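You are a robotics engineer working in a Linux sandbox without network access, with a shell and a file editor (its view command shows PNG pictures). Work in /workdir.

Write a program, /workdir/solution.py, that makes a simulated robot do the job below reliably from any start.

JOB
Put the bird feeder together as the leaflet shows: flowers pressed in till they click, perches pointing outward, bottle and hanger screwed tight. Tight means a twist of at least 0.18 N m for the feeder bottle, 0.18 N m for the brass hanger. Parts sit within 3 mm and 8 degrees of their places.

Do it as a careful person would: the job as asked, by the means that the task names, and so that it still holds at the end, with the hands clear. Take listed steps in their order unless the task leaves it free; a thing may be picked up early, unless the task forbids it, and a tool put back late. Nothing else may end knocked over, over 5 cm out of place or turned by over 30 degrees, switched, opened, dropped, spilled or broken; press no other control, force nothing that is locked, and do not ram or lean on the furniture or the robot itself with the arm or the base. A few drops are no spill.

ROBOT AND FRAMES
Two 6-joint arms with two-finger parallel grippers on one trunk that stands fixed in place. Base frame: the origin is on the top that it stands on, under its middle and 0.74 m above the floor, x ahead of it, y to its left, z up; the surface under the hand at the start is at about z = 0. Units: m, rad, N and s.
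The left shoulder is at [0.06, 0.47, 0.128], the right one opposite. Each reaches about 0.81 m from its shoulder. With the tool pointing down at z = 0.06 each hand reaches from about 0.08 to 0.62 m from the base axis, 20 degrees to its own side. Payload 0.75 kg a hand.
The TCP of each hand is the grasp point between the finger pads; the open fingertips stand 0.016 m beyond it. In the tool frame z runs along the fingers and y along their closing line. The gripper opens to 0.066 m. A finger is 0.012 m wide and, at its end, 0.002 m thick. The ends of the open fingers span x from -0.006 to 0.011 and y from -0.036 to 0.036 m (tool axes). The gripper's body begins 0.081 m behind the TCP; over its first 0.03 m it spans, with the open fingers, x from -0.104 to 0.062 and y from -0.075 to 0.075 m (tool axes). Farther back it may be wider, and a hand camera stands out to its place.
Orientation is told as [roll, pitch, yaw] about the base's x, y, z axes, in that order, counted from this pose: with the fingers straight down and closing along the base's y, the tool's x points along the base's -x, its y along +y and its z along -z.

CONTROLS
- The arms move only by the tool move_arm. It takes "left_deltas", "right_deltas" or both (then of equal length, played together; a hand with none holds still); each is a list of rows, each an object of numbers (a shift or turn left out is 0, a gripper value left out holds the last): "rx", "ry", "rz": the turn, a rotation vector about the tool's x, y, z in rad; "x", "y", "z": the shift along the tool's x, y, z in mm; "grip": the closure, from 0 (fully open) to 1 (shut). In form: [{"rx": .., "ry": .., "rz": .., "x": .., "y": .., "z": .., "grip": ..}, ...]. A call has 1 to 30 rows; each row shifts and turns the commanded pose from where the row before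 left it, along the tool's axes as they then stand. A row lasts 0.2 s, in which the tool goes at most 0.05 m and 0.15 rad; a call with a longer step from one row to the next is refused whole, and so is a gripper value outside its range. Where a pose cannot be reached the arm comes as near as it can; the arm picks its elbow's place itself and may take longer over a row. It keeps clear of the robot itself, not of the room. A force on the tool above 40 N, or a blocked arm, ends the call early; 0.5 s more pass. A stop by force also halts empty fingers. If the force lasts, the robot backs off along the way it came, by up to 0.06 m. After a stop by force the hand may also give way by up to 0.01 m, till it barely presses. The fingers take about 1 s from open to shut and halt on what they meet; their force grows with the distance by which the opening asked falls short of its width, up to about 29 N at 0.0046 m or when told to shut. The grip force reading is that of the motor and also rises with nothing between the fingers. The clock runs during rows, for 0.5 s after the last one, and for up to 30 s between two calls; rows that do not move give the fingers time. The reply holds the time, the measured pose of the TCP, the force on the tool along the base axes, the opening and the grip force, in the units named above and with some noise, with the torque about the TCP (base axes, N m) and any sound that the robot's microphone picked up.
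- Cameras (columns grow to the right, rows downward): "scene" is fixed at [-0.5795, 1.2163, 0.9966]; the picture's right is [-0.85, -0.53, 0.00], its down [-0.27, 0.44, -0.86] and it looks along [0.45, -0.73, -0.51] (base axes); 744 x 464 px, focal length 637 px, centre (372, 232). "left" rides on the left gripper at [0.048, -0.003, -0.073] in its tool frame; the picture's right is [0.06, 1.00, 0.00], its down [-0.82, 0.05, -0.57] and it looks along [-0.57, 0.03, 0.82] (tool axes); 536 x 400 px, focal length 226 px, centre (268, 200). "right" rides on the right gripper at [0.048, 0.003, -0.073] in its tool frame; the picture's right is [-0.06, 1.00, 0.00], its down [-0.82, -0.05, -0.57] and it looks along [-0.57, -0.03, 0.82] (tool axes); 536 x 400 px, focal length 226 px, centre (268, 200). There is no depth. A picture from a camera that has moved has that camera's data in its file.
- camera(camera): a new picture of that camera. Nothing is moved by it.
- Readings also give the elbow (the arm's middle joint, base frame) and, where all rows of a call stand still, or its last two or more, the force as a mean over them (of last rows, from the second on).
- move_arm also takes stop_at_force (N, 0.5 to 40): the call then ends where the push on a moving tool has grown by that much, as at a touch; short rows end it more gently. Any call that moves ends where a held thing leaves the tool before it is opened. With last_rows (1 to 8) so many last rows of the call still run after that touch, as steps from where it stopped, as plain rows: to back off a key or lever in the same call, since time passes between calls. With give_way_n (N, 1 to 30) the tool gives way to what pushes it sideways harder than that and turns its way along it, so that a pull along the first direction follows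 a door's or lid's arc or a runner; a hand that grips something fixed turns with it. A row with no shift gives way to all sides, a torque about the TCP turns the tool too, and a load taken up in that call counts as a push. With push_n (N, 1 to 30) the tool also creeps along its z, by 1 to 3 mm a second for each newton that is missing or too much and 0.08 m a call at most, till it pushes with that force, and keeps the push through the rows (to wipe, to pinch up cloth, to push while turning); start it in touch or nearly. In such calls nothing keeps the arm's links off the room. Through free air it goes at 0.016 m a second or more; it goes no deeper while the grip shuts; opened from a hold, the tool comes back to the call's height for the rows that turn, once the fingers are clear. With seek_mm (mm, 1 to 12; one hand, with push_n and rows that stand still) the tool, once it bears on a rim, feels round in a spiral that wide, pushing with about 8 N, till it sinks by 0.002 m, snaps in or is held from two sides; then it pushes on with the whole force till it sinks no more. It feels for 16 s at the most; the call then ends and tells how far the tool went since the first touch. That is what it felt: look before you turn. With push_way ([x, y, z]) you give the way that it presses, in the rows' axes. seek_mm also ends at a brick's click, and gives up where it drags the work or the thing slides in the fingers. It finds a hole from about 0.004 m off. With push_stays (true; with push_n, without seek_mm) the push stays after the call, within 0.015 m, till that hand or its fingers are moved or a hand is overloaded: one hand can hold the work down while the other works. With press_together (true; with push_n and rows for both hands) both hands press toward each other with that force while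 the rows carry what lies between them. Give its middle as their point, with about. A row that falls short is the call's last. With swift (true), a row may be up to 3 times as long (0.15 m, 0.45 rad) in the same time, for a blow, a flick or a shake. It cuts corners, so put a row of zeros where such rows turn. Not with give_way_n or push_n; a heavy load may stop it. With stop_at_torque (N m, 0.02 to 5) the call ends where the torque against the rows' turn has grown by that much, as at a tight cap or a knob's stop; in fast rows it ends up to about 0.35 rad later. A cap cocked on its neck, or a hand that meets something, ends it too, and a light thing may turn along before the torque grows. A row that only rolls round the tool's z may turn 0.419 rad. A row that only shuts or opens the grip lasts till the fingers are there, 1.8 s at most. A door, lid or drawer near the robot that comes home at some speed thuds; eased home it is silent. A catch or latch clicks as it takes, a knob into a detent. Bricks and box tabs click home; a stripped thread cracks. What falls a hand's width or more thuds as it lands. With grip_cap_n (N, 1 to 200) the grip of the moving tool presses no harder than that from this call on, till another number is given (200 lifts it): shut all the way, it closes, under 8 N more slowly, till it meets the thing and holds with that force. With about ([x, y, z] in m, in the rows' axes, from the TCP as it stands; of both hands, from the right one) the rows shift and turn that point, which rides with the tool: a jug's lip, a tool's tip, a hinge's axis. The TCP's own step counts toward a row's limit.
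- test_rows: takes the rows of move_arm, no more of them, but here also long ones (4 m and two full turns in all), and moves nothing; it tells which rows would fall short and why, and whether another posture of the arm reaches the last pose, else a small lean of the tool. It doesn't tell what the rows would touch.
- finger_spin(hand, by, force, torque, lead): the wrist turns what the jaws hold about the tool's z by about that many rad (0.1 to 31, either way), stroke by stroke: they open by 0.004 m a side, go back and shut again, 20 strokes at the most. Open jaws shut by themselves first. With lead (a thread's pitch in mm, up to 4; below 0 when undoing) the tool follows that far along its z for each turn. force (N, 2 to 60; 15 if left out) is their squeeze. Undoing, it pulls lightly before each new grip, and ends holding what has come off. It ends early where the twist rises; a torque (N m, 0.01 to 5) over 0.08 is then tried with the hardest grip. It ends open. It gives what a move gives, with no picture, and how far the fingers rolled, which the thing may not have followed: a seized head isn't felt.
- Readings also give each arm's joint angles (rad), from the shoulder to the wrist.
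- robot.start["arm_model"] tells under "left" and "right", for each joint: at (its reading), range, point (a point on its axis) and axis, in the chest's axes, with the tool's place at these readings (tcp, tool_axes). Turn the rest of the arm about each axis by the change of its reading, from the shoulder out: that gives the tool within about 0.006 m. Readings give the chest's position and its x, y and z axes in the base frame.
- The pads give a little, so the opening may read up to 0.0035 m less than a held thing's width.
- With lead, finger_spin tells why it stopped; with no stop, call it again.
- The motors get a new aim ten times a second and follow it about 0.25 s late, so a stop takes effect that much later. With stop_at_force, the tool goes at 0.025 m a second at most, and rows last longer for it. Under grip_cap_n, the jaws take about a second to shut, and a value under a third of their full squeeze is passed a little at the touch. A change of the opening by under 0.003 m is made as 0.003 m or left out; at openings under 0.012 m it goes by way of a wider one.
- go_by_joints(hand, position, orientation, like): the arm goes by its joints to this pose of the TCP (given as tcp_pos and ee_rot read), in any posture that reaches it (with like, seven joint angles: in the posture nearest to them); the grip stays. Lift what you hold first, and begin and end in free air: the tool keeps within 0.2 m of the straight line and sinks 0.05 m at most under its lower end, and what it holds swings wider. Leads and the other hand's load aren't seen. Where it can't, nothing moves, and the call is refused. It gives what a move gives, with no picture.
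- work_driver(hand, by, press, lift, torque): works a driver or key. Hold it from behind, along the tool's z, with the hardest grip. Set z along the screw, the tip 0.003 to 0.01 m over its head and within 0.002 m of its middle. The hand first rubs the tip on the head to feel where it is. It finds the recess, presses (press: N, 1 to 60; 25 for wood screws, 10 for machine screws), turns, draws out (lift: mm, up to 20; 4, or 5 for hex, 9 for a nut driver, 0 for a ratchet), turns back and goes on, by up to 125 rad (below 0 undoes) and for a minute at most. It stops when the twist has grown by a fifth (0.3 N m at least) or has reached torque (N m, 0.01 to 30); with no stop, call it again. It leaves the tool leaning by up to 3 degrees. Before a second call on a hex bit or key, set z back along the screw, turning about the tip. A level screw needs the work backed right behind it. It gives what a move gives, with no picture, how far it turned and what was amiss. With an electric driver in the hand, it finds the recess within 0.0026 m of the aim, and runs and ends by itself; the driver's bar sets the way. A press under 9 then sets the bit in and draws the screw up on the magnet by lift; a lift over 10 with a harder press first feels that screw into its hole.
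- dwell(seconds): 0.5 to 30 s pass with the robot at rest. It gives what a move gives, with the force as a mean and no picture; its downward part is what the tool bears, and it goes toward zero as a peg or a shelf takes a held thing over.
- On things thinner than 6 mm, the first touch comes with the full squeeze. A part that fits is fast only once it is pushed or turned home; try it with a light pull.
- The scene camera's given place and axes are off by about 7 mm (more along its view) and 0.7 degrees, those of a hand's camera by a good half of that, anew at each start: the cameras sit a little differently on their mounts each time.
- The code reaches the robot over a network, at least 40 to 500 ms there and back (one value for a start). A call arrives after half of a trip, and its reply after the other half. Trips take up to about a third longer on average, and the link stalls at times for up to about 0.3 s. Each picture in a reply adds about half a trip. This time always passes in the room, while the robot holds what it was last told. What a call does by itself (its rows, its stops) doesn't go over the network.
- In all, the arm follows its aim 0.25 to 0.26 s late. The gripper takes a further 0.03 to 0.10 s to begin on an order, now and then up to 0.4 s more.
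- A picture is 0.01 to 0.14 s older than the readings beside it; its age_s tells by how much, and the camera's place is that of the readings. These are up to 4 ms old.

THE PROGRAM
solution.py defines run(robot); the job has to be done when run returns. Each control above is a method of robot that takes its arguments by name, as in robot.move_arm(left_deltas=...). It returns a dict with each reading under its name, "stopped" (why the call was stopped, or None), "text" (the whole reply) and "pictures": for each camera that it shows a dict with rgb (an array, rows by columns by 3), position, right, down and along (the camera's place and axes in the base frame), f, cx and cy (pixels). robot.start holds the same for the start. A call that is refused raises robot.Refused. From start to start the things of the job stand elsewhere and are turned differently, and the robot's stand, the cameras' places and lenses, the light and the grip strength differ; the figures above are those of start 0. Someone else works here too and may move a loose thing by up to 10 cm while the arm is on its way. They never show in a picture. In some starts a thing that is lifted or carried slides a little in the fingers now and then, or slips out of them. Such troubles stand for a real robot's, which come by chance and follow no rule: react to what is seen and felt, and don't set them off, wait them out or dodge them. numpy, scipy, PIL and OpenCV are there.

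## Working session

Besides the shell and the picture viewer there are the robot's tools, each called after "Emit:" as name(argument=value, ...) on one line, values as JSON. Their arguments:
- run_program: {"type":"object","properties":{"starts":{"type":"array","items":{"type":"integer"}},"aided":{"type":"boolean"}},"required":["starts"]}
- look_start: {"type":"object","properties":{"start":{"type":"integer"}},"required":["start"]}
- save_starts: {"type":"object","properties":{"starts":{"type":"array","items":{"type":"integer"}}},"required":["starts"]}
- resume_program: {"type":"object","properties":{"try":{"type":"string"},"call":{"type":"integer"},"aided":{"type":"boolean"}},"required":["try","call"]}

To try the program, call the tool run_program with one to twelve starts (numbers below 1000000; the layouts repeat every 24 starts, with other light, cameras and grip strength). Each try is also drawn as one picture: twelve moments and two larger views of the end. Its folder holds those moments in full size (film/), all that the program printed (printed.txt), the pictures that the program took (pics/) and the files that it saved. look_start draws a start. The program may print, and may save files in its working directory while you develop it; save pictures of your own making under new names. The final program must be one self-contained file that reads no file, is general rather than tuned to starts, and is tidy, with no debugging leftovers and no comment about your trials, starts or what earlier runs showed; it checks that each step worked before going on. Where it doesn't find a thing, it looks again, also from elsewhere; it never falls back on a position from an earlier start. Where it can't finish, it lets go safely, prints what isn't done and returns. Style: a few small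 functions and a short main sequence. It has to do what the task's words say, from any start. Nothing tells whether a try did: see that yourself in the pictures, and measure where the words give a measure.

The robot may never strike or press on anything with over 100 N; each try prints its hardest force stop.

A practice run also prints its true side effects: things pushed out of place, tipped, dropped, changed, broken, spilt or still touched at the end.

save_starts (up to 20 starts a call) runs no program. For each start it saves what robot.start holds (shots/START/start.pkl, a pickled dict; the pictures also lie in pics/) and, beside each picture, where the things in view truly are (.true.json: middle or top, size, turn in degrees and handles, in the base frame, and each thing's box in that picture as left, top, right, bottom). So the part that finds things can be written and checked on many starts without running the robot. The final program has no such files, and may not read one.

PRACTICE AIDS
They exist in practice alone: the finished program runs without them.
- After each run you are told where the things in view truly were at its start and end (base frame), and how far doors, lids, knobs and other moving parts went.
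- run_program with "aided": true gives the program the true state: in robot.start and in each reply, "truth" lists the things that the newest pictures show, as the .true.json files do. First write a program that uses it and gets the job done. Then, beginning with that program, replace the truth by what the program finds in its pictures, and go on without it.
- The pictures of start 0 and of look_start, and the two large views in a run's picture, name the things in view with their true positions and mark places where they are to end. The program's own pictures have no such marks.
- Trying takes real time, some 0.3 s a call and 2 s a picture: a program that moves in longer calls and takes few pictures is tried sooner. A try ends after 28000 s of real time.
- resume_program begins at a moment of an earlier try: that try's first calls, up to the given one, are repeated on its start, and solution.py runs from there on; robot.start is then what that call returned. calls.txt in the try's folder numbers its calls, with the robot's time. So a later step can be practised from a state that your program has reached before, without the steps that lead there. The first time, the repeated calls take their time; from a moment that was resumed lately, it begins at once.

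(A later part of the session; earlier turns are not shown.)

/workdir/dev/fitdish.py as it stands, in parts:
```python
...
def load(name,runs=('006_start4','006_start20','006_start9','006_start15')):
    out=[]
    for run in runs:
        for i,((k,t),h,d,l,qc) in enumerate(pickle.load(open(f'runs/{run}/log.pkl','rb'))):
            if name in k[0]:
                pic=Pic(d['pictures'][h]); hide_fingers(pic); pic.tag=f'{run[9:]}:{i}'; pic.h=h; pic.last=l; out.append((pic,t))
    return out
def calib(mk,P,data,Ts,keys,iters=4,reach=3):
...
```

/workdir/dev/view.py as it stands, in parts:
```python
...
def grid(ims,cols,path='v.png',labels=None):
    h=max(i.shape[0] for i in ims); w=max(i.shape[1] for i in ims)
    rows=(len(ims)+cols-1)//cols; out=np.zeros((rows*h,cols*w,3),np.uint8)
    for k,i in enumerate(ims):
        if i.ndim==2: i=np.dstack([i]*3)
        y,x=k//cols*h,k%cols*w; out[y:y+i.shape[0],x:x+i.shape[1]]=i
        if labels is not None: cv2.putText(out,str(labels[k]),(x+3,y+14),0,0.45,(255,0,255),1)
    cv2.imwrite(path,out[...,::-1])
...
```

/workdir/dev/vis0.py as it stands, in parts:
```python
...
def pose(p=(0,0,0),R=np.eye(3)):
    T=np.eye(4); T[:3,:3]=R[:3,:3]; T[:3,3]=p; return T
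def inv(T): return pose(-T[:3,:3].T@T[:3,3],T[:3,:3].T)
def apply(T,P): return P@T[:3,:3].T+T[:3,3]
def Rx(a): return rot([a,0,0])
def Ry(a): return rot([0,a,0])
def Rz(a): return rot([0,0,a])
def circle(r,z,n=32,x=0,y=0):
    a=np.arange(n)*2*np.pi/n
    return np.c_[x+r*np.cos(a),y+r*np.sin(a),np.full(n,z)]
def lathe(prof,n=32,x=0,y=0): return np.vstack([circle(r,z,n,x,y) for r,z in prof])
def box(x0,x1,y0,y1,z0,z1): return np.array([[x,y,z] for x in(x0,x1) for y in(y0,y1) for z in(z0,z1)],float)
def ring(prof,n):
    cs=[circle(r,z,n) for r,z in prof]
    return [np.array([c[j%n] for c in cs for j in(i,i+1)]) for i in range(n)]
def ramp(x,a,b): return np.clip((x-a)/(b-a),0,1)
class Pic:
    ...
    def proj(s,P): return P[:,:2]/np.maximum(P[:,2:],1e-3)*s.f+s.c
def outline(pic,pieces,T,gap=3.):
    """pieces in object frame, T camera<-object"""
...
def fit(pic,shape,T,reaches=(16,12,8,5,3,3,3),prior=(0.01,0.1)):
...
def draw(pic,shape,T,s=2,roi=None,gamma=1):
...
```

```bash
cd /workdir; cat > dev/fitparts.py <<'E'
import sys; sys.path.insert(0,'dev')
from fitdish import *
UP=np.array([0,0,1.])
def mm(p): return {k:v/1000 for k,v in p.items()}
def flower(p):
    q=mm(p); lob=[lathe([(q['lr'],q['hz']),(q['lr'],0.025)],20,(q['R']-q['lr'])*np.cos(a),(q['R']-q['lr'])*np.sin(a)) for a in np.arange(5)*2*np.pi/5]
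    return dict(solid={'yellow':lob+[lathe([(q['cr'],q['cz']),(q['cr'],q['hz'])],20),lathe([(q['sr']-q['ch'],q['z0']),(q['sr'],q['z0']+q['ch']),(q['sr'],q['cz'])],16)]},marks=[('dot',circle(q['dot'],0.025,16),UP)])
PF=dict(R=14,lr=9,hz=17,cr=8.5,cz=10,sr=3.8,ch=1.2,dot=3.2,z0=0)
def perch(p):
    q=mm(p); h=q['h']; c=0.0008
    hub=np.vstack([box(-h,h,-h+c,h-c,q['hz']+c,q['top']-c),box(-h+c,h-c,-h,h,q['hz']+c,q['top']-c),box(-h+c,h-c,-h+c,h-c,q['hz'],q['top'])])
    w=q['pw']; c=q['ch']
    peg=np.vstack([box(-w,w,-w,w,c,q['hz']),box(c-w,w-c,c-w,w-c,0,c)])
    return dict(solid={'black':[hub,peg,box(h,q['bx'],-q['aw'],q['aw'],q['az']-q['ah'],q['az']+q['ah']),apply(pose([q['bx'],0,q['bz']],Rx(np.pi/2)),lathe([(q['br'],-0.022),(q['br'],0.022)],12))]})
PP=dict(h=8,hz=12,top=29,pw=4,ch=1,bx=34,aw=2.3,az=19,ah=2,bz=19,br=2.6)
def hanger(p):
    q=mm(p); a=np.arange(8)*np.pi/4
    tor=[apply(pose([0,0,q['rz']],Rx(np.pi/2)),s) for s in ring([(q['rR']+q['rr']*np.cos(t),q['rr']*np.sin(t)) for t in a],16)]
    return dict(solid={'brass':[lathe([(q['r'],0),(q['r'],q['h']-q['ch']),(q['r']-q['ch'],q['h'])],24)]+tor})
PH=dict(r=13,h=18,ch=3,rz=31.5,rR=12,rr=2.5)
def seal(p):
    q=mm(p); return dict(solid={'white':ring([(q['R'],0),(q['R'],q['h']),(q['r']+q['ch'],q['h']),(q['r'],q['h']-q['ch']),(q['r'],q['ch']),(q['r']+q['ch'],0)],32)})
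PS=dict(R=24,r=16,h=9,ch=1)
def moat(p):
    q=mm(p); return dict(solid={'green':[lathe([(q['R'],0),(q['R'],q['h'])],40),lathe([(q['tr'],0.01),(q['tr'],q['th'])],16)]},marks=[('dark',circle(q['hole'],q['th'],16),UP),('dark',circle(q['ri'],q['h'],40),UP)])
PM=dict(R=27,h=19,tr=8.5,th=21,hole=4,ri=24)
def bottle(p):
    q=mm(p); return dict(solid={'red':[lathe([(q['cr'],0),(q['cr'],q['ch'])],32),lathe([(q['tr'],q['t0']),(q['tr'],q['t1'])],24)],'steel':[lathe([(q['rr'],q['t1']),(q['rr'],0.157)],12)],
      'glass':[lathe([(0.018,q['n1']),(q['R'],q['b0']),(q['R'],q['b1']),(q['R']-0.003,q['b1']+0.008),(0.017,q['t0'])],32)]})
PB=dict(cr=21,ch=17,tr=16,t0=118,t1=123,rr=3.3,R=28,n1=24,b0=40,b1=104)
old=Pic.m
def m(s,k):
    if k not in s._m:
        a,b,l=s.a,s.b,s.l
        if k=='dot': s._m[k]=(ramp(a,0.25,0.5)*ramp(b,-0.9,-0.4)).astype(np.float32)
        if k=='steel': s._m[k]=(ramp(a,-0.2,-0.05)*ramp(a,0.4,0.25)).astype(np.float32)
        if k=='glass': s._m[k]=(ramp(b,-0.2,-0.08)*ramp(a,0.4,0.25)*ramp(l,0.5,0.7)).astype(np.float32)
    return old(s,k)
Pic.m=m
def iou(pic,sh,T,roi):
    a=b=0
    for k,pcs in sh['solid'].items():
        if k in('steel','glass'): continue
        mask=np.zeros(pic.a.shape,np.uint8)
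        for P in pcs: cv2.fillConvexPoly(mask,(cv2.convexHull(pic.proj(apply(T,P)).astype(np.float32))*16).astype(np.int32),1,8,4)
        M=(pic.m(k)>0.5)&roi; v=pic.hide==0; a+=(M&(mask>0)&v).sum(); b+=((M|(mask>0))&v).sum()
    return a/max(b,1)
def best(pic,sh,t,cen,cands,k,rad):
    c=apply(inv(pic.T),np.array([t['centre']])); u=pic.proj(c)[0]; roi=np.zeros(pic.a.shape,np.uint8); cv2.circle(roi,(int(u[0]),int(u[1])),int(rad*pic.f/c[0,2]),1,-1); roi=roi>0
    ys,xs=np.nonzero((pic.m(k)>0.5)&roi&(pic.hide==0)); out=[]
    if len(xs)<50: return None,0
    for R in cands:
        T=inv(pic.T)@pose(np.array(t['centre'])-R@cen,R)
        if rad<0.08:
            _,_,mask=outline(pic,sh['solid'][k],T); y2,x2=np.nonzero(mask)
            T[:2,3]+=np.array([xs.mean()-x2.mean(),ys.mean()-y2.mean()])*c[0,2]/pic.f
        out.append((iou(pic,sh,T,roi),T))
    out.sort(key=lambda x:-x[0]); res=[]
    for s,T in out[:3]:
        T,rms,n,N=fit(pic,sh,T,(20,14,8,5,3,3) if rad>0.08 else (8,5,3,3,3),(0.003,0.05)); res.append((iou(pic,sh,T,roi)-rms*0.1,T))
    s,T=max(res,key=lambda x:x[0]); return T,s
def main(name):
    mk,P,key,cen,k,rad,keys={'flower':(flower,PF,'yellow f',[0,0,.0125],'yellow',.035,['lr','hz','cr','cz','sr','dot','z0']),
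     'perch':(perch,PP,'black perch',[.0145,0,.0145],'black',.045,['h','hz','top','pw','bx','aw','az','ah','bz','br']),
     'hanger':(hanger,PH,'hanger',[0,0,.023],'brass',.045,['h','ch','rz','rR','rr']),
     'seal':(seal,PS,'seal',[0,0,.0045],'white',.045,['r','h']),'moat':(moat,PM,'moat',[0,0,.0105],'green',.05,['h','th','hole','ri']),
     'bottle':(bottle,PB,'bottle',[0,0,.0785],'red',.11,['cr','ch','tr','t0','t1','rr','R','b0','b1'])}[name]
    sh=mk(P); data=[];Ts=[]
    for pic,t in load(key):
        tl=np.radians(t['tilt']); yaws=np.arange(24)*np.pi/12
        if name=='flower': C=[Rz(y)@Ry(tl)@Rz(s) for y in (yaws if t['tilt']==57 else [0]) for s in np.arange(4)*np.pi/10]
        elif name=='perch': C=[Rz(y)@R for y in yaws for R in ([Ry(tl)] if t['tilt']<50 else [Ry(-np.pi/2),Ry(-0.45)@Rx(np.pi/2),Ry(-0.45)@Rx(-np.pi/2)])]
        elif name=='hanger': C=[Rz(y)@Rx(tl) for y in yaws]
        elif name=='bottle': C=[Rz(y)@Ry(tl) for y in yaws]
        else: C=[np.eye(3)]
        T,s=best(pic,sh,t,np.array(cen),C,k,rad)
        if T is None: continue
        print(pic.tag,round(s,2),end=' | ')
        if s>(0.45 if name=='bottle' else 0.7): data.append((pic,t)); Ts.append(T)
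    P=calib(mk,P,data,Ts,keys,5)
    for (pic,t),T in zip(data,Ts): 
        W=pic.T@T; print(pic.tag,t['tilt'],'up',W[2,:3].round(2),round(apply(W,np.array(cen))[2]*1000,1),end=' | ')
    r={'bottle':150}.get(name,60); n=len(data); st=max(1,n//12)
    grid([draw(pic,mk(P),T,2 if r>100 else 3,r,0.7) for (pic,t),T in list(zip(data,Ts))[::st][:12 if r<100 else 6]],6 if r<100 else 3,path=f'v_{name}.png')
for n in sys.argv[1:]: print('\n==',n); main(n)
E
(python3 dev/fitparts.py flower hanger seal > /tmp/a.txt 2>&1 &  python3 dev/fitparts.py perch moat bottle > /tmp/b.txt 2>&1; wait); cat /tmp/a.txt /tmp/b.txt | cut -c1-1500; python3 -c "
import cv2,numpy as np
cv2.imwrite('v.png',np.vstack([cv2.imread(f'v_{n}.png')[:(360 if n in('seal','moat') else 720)] for n in ['flower','perch','hanger','seal','moat']]))"
```

```text
== flower
4:6 0.91 | 4:7 0.88 | 4:8 0.91 | 4:9 0.81 | 4:10 0.89 | 4:11 0.9 | 4:12 0.86 | 4:13 0.85 | 4:14 0.86 | 4:15 0.83 | 4:16 0.87 | 20:15 0.88 | 20:16 0.85 | 20:17 0.88 | 20:18 0.84 | 20:19 0.86 | 20:20 0.77 | 20:21 0.74 | 20:22 0.78 | 20:23 0.82 | 20:24 0.88 | 9:18 0.9 | 9:19 0.84 | 9:20 0.9 | 9:21 0.85 | 9:22 0.88 | 15:11 0.86 | 15:12 0.87 | 15:13 0.89 | 15:14 0.75 | 15:15 0.86 | 15:16 0.9 | 15:17 0.81 | 15:18 0.86 | 15:19 0.84 | 15:20 0.89 | 0.332 {'R': 14, 'lr': 9.29, 'hz': 16.78, 'cr': 8.51, 'cz': 9.59, 'sr': 3.86, 'ch': 1.2, 'dot': 3.29, 'z0': 0.41}
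0.313 {'R': 14, 'lr': 9.51, 'hz': 16.69, 'cr': 8.5, 'cz': 9.44, 'sr': 3.84, 'ch': 1.2, 'dot': 3.3, 'z0': 0.72}
0.304 {'R': 14, 'lr': 9.67, 'hz': 16.65, 'cr': 8.48, 'cz': 9.32, 'sr': 3.86, 'ch': 1.2, 'dot': 3.31, 'z0': 0.85}
0.305 {'R': 14, 'lr': 9.77, 'hz': 16.61, 'cr': 8.46, 'cz': 9.23, 'sr': 3.88, 'ch': 1.2, 'dot': 3.31, 'z0': 0.9}
0.31 {'R': 14, 'lr': 9.79, 'hz': 16.6, 'cr': 8.44, 'cz': 9.2, 'sr': 3.91, 'ch': 1.2, 'dot': 3.31, 'z0': 0.96}
sd {'lr': 0.09, 'hz': 0.08, 'cr': 0.07, 'cz': 0.1, 'sr': 0.07, 'dot': 0.03, 'z0': 0.12}
4:6 180 up [-0.02  0.   -1.  ] 22.8 | 4:7 180 up [-0.01  0.05 -1.  ] 16.4 | 4:8 180 up [ 0.15 -0.15 -0.98] 22.7 | 4:9 180 up [-0.01  0.04 -1.  ] 24.2 | 4:10 180 up [ 0.    0.06 -1.  ] 23.8 | 4:11 0 up [0.05 0.02 1.  ] 22.1 | 4:12 0 up [0.03 0.06 1.  ] 15.2 | 4:13 0 up [0.   0.05 1.  ] 16.1 | 4:14 0 up [0.04 0.08 1.  ] 23.0 | 4:15 0 up [0.03 0.05 1.  ] 23.3 | 4:16 0 up [0.02 0.   1.  ] 23.9 | 20:15 0 up [-0.01 -0.05  1.  ] 10.7 | 20:16 0 up [ 0.   -0.03  1.  ] 14.9 | 20:17 0 up [-0.04  0.04  1.  ] 9.9 | 20:18 0 up [-0.05 -0.    1.  ] 7.3 | 20:19 0 up [-0.06 -0.08  1.  ] 10.3 | 20:20 57 up [-0.4   0.79  0.46] 9.7 | 20:21 57 up [-0.31  0.73  0.61] 10.8 | 20:22 57 up [-0.31  0.77  0.56] 8.0 | 20:23 57 up [-0.38  0.72  0.58] 3.5 | 20:24 57 up [-0.82 -0.02  0.57] 6.9 | 9:18 0 up [ 0.03 -0.02  1.  ] 19.9 | 9:19 0 up [-0.01 -0.04  1.  ] 20.7 | 9:20 0 up [-0.04 -0.04  1.  ] 20.5 | 9:21 0 up [-0.04 -0.06  1.  ] 13.6 | 9:22 0 up [ 0.03 -0.07  1.  ] 19.0 | 15:11 0 up [-0.05  0.03  1.  ] 17.1 | 15:12 0 up [-0.07  0.01  1.  ] 21.9 | 15:13 0 up [-0.07  0.07  1.  ] 16.5 | 15:14 0 up [-0.06  0.04  1.  ] 8.1 | 15:15 0 up [-0.13  0.03  0.99] 15.7 | 15:16 57 up [-0.74  0.43  0.52] 14.0 | 15:17 57 up [-0.72  0.3   0.63] 22.4 | 15:18 57 up [-0.72  0.46  0.52] 14.3 | 15:19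 57 up [-0.67  0.55  0.51] 6.8 | 15:20 57 up [-0.72  0.48  0.49] 12.7 | 
== hanger
20:37 0.88 | 20:38 0.92 | 20:39 0.85 | 20:40 0.89 | 20:41 0.87 | 9:40 0.9 | 9:41 0.87 | 9:42 0.89 | 9:43 0.86 | 9:44 0.86 | 0.443 {'r': 13, 'h': 17.58, 'ch': 2.7, 'rz': 31.67, 'rR': 12.2, 'rr': 2.32}
0.403 {'r': 13, 'h': 17.36, 'ch': 2.65, 'rz': 31.68, 'rR': 12.25, 'rr': 2.24}
0.386 {'r': 13, 'h': 17.26, 'ch': 2.61, 'rz': 31.72, 'rR': 12.26, 'rr': 2.2}
0.386 {'r': 13, 'h': 17.21, 'ch': 2.58, 'rz': 31.73, 'rR': 12.25, 'rr': 2.18}
0.382 {'r': 13, 'h': 17.28, 'ch': 2.63, 'rz': 31.77, 'rR': 12.27, 'rr': 2.18}
sd {'h': 0.28, 'ch': 0.33, 'rz': 0.17, 'rR': 0.06, 'rr': 0.03}
20:37 108 up [-0.02  0.94 -0.33] 16.0 | 20:38 108 up [-0.03  0.95 -0.3 ] 13.9 | 20:39 108 up [ 0.06  0.95 -0.3 ] 14.4 | 20:40 108 up [ 0.05  0.94 -0.33] 14.2 | 20:41 108 up [-0.08  0.96 -0.28] 14.4 | 9:40 108 up [ 0.02  0.95 -0.32] 5.1 | 9:41 108 up [ 0.01  0.95 -0.31] 3.4 | 9:42 108 up [ 0.1   0.94 -0.34] 5.4 | 9:43 108 up [ 0.    0.95 -0.31] 3.2 | 9:44 108 up [-0.03  0.95 -0.3 ] 4.3 | 
== seal
4:0 0.89 | 20:5 0.78 | 20:6 0.67 | 20:7 0.82 | 20:8 0.65 | 20:9 0.72 | 9:6 0.88 | 9:7 0.89 | 9:8 0.87 | 9:9 0.91 | 9:10 0.88 | 9:11 0.89 | 15:0 0.88 | 15:1 0.88 | 15:2 0.92 | 15:3 0.89 | 15:4 0.87 | 0.466 {'R': 24, 'r': 16.27, 'h': 8.23, 'ch': 1}
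0.348 {'R': 24, 'r': 16.42, 'h': 8.21, 'ch': 1}
0.333 {'R': 24, 'r': 16.49, 'h': 8.23, 'ch': 1}
0.333 {'R': 24, 'r': 16.52, 'h': 8.25, 'ch': 1}
0.332 {'R': 24, 'r': 16.53, 'h': 8.26, 'ch': 1}
sd {'r': 0.04, 'h': 0.09}
4:0 0 up [0.   0.03 1.  ] 14.4 | 20:5 0 up [-0.06 -0.06  1.  ] 1.5 | 20:7 0 up [ 0.02 -0.07  1.  ] 0.9 | 20:9 0 up [-0.03 -0.    1.  ] 0.4 | 9:6 0 up [ 0.   -0.06  1.  ] 12.0 | 9:7 0 up [ 0.04 -0.05  1.  ] 12.8 | 9:8 0 up [ 0.02 -0.02  1.  ] 10.7 | 9:9 0 up [ 0.   -0.05  1.  ] 11.9 | 9:10 0 up [-0.02 -0.03  1.  ] 5.5 | 9:11 0 up [ 0.01 -0.05  1.  ] 10.7 | 15:0 0 up [-0.08 -0.06  1.  ] 8.7 | 15:1 0 up [-0.06 -0.08  1.  ] 14.5 | 15:2 0 up [-0.05 -0.06  1.  ] 8.2 | 15:3 0 up [-0.05 -0.01  1.  ] 1.1 | 15:4 0 up [-0.07 -0.03  1.  ] 7.2 | 
== perch
4:29 0.7 | 4:30 0.78 | 4:31 0.8 | 4:32 0.58 | 4:33 0.8 | 4:34 0.35 | 4:35 0.57 | 4:36 0.81 | 4:37 0.53 | 4:38 0.76 | 4:39 0.74 | 4:40 0.7 | 4:41 0.7 | 4:42 0.69 | 4:43 0.76 | 20:0 0.71 | 20:1 0.46 | 20:2 0.84 | 20:3 0.59 | 20:4 0.49 | 20:32 0.73 | 20:33 0.7 | 20:34 0.83 | 20:35 0.59 | 20:36 0.73 | 9:29 0.73 | 9:30 0.72 | 9:31 0.52 | 9:32 0.77 | 9:33 0.39 | 9:34 0.69 | 9:35 0.77 | 9:36 0.77 | 9:37 0.67 | 9:38 0.62 | 9:39 0.71 | 15:30 0.66 | 15:31 0.68 | 15:32 0.6 | 0.385 {'h': 7.9, 'hz': 12.34, 'top': 29.11, 'pw': 4.02, 'ch': 1, 'bx': 34.21, 'aw': 2.34, 'az': 18.9, 'ah': 2.07, 'bz': 18.75, 'br': 2.78}
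0.32 {'h': 7.85, 'hz': 12.58, 'top': 28.88, 'pw': 4.03, 'ch': 1, 'bx': 34.22, 'aw': 2.35, 'az': 18.52, 'ah': 2.06, 'bz': 18.34, 'br': 2.82}
0.303 {'h': 7.83, 'hz': 12.74, 'top': 28.76, 'pw': 4.04, 'ch': 1, 'bx': 34.19, 'aw': 2.35, 'az': 18.38, 'ah': 2.06, 'bz': 18.18, 'br': 2.82}
0.295 {'h': 7.82, 'hz': 12.86, 'top': 28.76, 'pw': 4.03, 'ch': 1, 'bx': 34.2, 'aw': 2.35, 'az': 18.36, 'ah': 2.07, 'bz': 18.14, 'br': 2.82}
0.295 {'h': 7.82, 'hz': 12.89, 'top': 28.76, 'pw': 4.02, 'ch': 1, 'bx': 34.19, 'aw': 2.34, 'az': 18.38, 'ah': 2.09, 'bz': 18.18, 'br': 2.82}
sd {'h': 0.04, 'hz': 0.18, 'top': 0.17, 'pw': 0.06, 'bx': 0.15, 'aw': 0.05, 'az': 0.12, 'ah': 0.09, 'bz': 0.11, 'br': 0.02}
4:29 26 up [-0.41 -0.01  0.91] 9.1 | 4:30 26 up [-0.49  0.11  0.87] 10.3 | 4:31 26 up [-0.42  0.02  0.91] 9.7 | 4:33 26 up [-0.44  0.01  0.9 ] 10.0 | 4:36 90 up [ 1.    0.   -0.02] 23.0 | 4:38 90 up [ 1.   -0.01 -0.01] 23.1 | 4:39 90 up [ 0.33 -0.94  0.01] 17.1 | 4:40 90 up [ 0.33 -0.94  0.02] 16.9 | 4:41 90 up [ 0.33 -0.94  0.01] 16.9 | 4:43 90 up [ 0.37 -0.93 -0.02] 18.1 | 20:0 26 up [-0.54  0.02  0.84] 4.1 | 20:2 26 up [-0.43  0.05  0.9 ] 2.8 | 20:32 0 up [-0.03  0.06  1.  ] 26.4 | 20:34 0 up [0.   0.06 1.  ] 26.2 | 20:36 0 up [0.01 0.01 1.  ] 27.1 | 9:29 8 up [ 0.15 -0.1   0.98] 12.8 | 9:30 8 up [ 0.13 -0.05  0.99] 11.3 | 9:32 8 up [ 0.1  -0.13  0.99] 13.2 | 9:35 26 up [-0.43  0.02  0.9 ] 3.5 | 9:36 26 up [-0.43 -0.01  0.9 ] 2.3 | 9:39 26 up [-0.42  0.04  0.91] 3.5 | 
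== moat
20:10 0.95 | 20:11 0.95 | 20:12 0.95 | 20:13 0.95 | 20:14 0.77 | 9:12 0.76 | 9:13 0.95 | 9:14 0.94 | 9:15 0.95 | 9:16 0.93 | 9:17 0.7 | 15:5 0.83 | 15:6 0.96 | 15:7 0.94 | 15:8 0.95 | 15:9 0.94 | 15:10 0.96 | 0.299 {'R': 27, 'h': 18.3, 'tr': 8.5, 'th': 21.42, 'hole': 4.39, 'ri': 23.8}
0.206 {'R': 27, 'h': 18.15, 'tr': 8.5, 'th': 21.27, 'hole': 4.43, 'ri': 23.78}
0.2 {'R': 27, 'h': 18.13, 'tr': 8.5, 'th': 21.25, 'hole': 4.43, 'ri': 23.78}
0.199 {'R': 27, 'h': 18.12, 'tr': 8.5, 'th': 21.24, 'hole': 4.43, 'ri': 23.78}
0.199 {'R': 27, 'h': 18.12, 'tr': 8.5, 'th': 21.24, 'hole': 4.43, 'ri': 23.77}
sd {'h': 0.09, 'th': 0.11, 'hole': 0.03, 'ri': 0.02}
20:10 0 up [ 0.02 -0.04  1.  ] 5.8 | 20:11 0 up [ 0.04 -0.01  1.  ] 9.5 | 20:12 0 up [ 0.02 -0.03  1.  ] 4.9 | 20:13 0 up [-0.02 -0.03  1.  ] 3.4 | 20:14 0 up [ 0.02 -0.03  1.  ] 5.1 | 9:12 0 up [ 0.01 -0.05  1.  ] 15.9 | 9:13 0 up [ 0.04 -0.03  1.  ] 16.3 | 9:14 0 up [ 0.01 -0.02  1.  ] 15.3 | 9:15 0 up [ 0.   -0.04  1.  ] 16.2 | 9:16 0 up [-0.04 -0.03  1.  ] 9.8 | 9:17 0 up [ 0.   -0.05  1.  ] 15.5 | 15:5 0 up [-0.07 -0.06  1.  ] 12.4 | 15:6 0 up [-0.05 -0.07  1.  ] 19.3 | 15:7 0 up [-0.05 -0.04  1.  ] 7.4 | 15:8 0 up [-0.05 -0.05  1.  ] 11.8 | 15:9 0 up [-0.06 -0.03  1.  ] 4.0 | 15:10 0 up [-0.07 -0.04  1.  ] 11.1 | 
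== bottle
4:17 0.62 | 4:18 0.42 | 4:19 0.46 | 4:20 0.41 | 4:21 0.34 | 4:22 0.39 | 20:25 0.62 | 20:26 0.43 | 20:27 0.48 | 20:28 0.47 | 20:29 0.34 | 20:30 0.5 | 9:23 -0.03 | 9:24 0.35 | 9:25 0.6 | 9:26 0.33 | 9:27 0.37 | 9:28 0.14 | 15:21 0.48 | 15:22 0.29 | 15:23 0.7 | 15:24 0.27 | 15:25 0.38 | 15:26 0.26 | 0.497 {'cr': 21.35, 'ch': 17.24, 'tr': 16.42, 't0': 119.0, 't1': 123.75, 'rr': 3.37, 'R': 28.18, 'n1': 24, 'b0': 39.71, 'b1': 104.8}
0.476 {'cr': 21.55, 'ch': 17.37, 'tr': 16.76, 't0': 119.9, 't1': 124.28, 'rr': 3.38, 'R': 28.26, 'n1': 24, 'b0': 39.31, 'b1': 105.41}
0.462 {'cr': 21.81, 'ch': 17.45, 'tr': 17.0, 't0': 120.9, 't1': 125.08, 'rr': 3.43, 'R': 28.43, 'n1': 24, 'b0': 38.81, 'b1': 106.15}
0.447 {'cr': 22.08, 'ch': 17.34, 'tr': 17.22, 't0': 121.75, 't1': 125.73, 'rr': 3.47, 'R': 28.65, 'n1': 24, 'b0': 38.07, 'b1': 106.75}
0.438 {'cr': 22.3, 'ch': 17.13, 'tr': 17.37, 't0': 122.33, 't1': 126.21, 'rr': 3.5, 'R': 28.82, 'n1': 24, 'b0': 37.52, 'b1': 107.18}
sd {'cr': 0.1, 'ch': 0.18, 'tr': 0.1, 't0': 0.3, 't1': 0.3, 'rr': 0.05, 'R': 0.08, 'b0': 0.25, 'b1': 0.28}
4:17 90 up [-0.97 -0.25 -0.03] 40.9 | 4:19 90 up [-0.99 -0.13 -0.02] 34.7 | 20:25 90 up [-0.67  0.74  0.01] 27.0 | 20:27 90 up [-1.   -0.03 -0.  ] 29.4 | 20:28 90 up [-1.    0.03  0.05] 26.3 | 20:30 90 up [-1.    0.09  0.04] 23.9 | 9:25 90 up [-1.    0.04  0.05] 36.4 | 15:21 90 up [-1.   -0.04 -0.06] 33.1 | 15:23 90 up [-0.99  0.11 -0.05] 28.2 | 
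```

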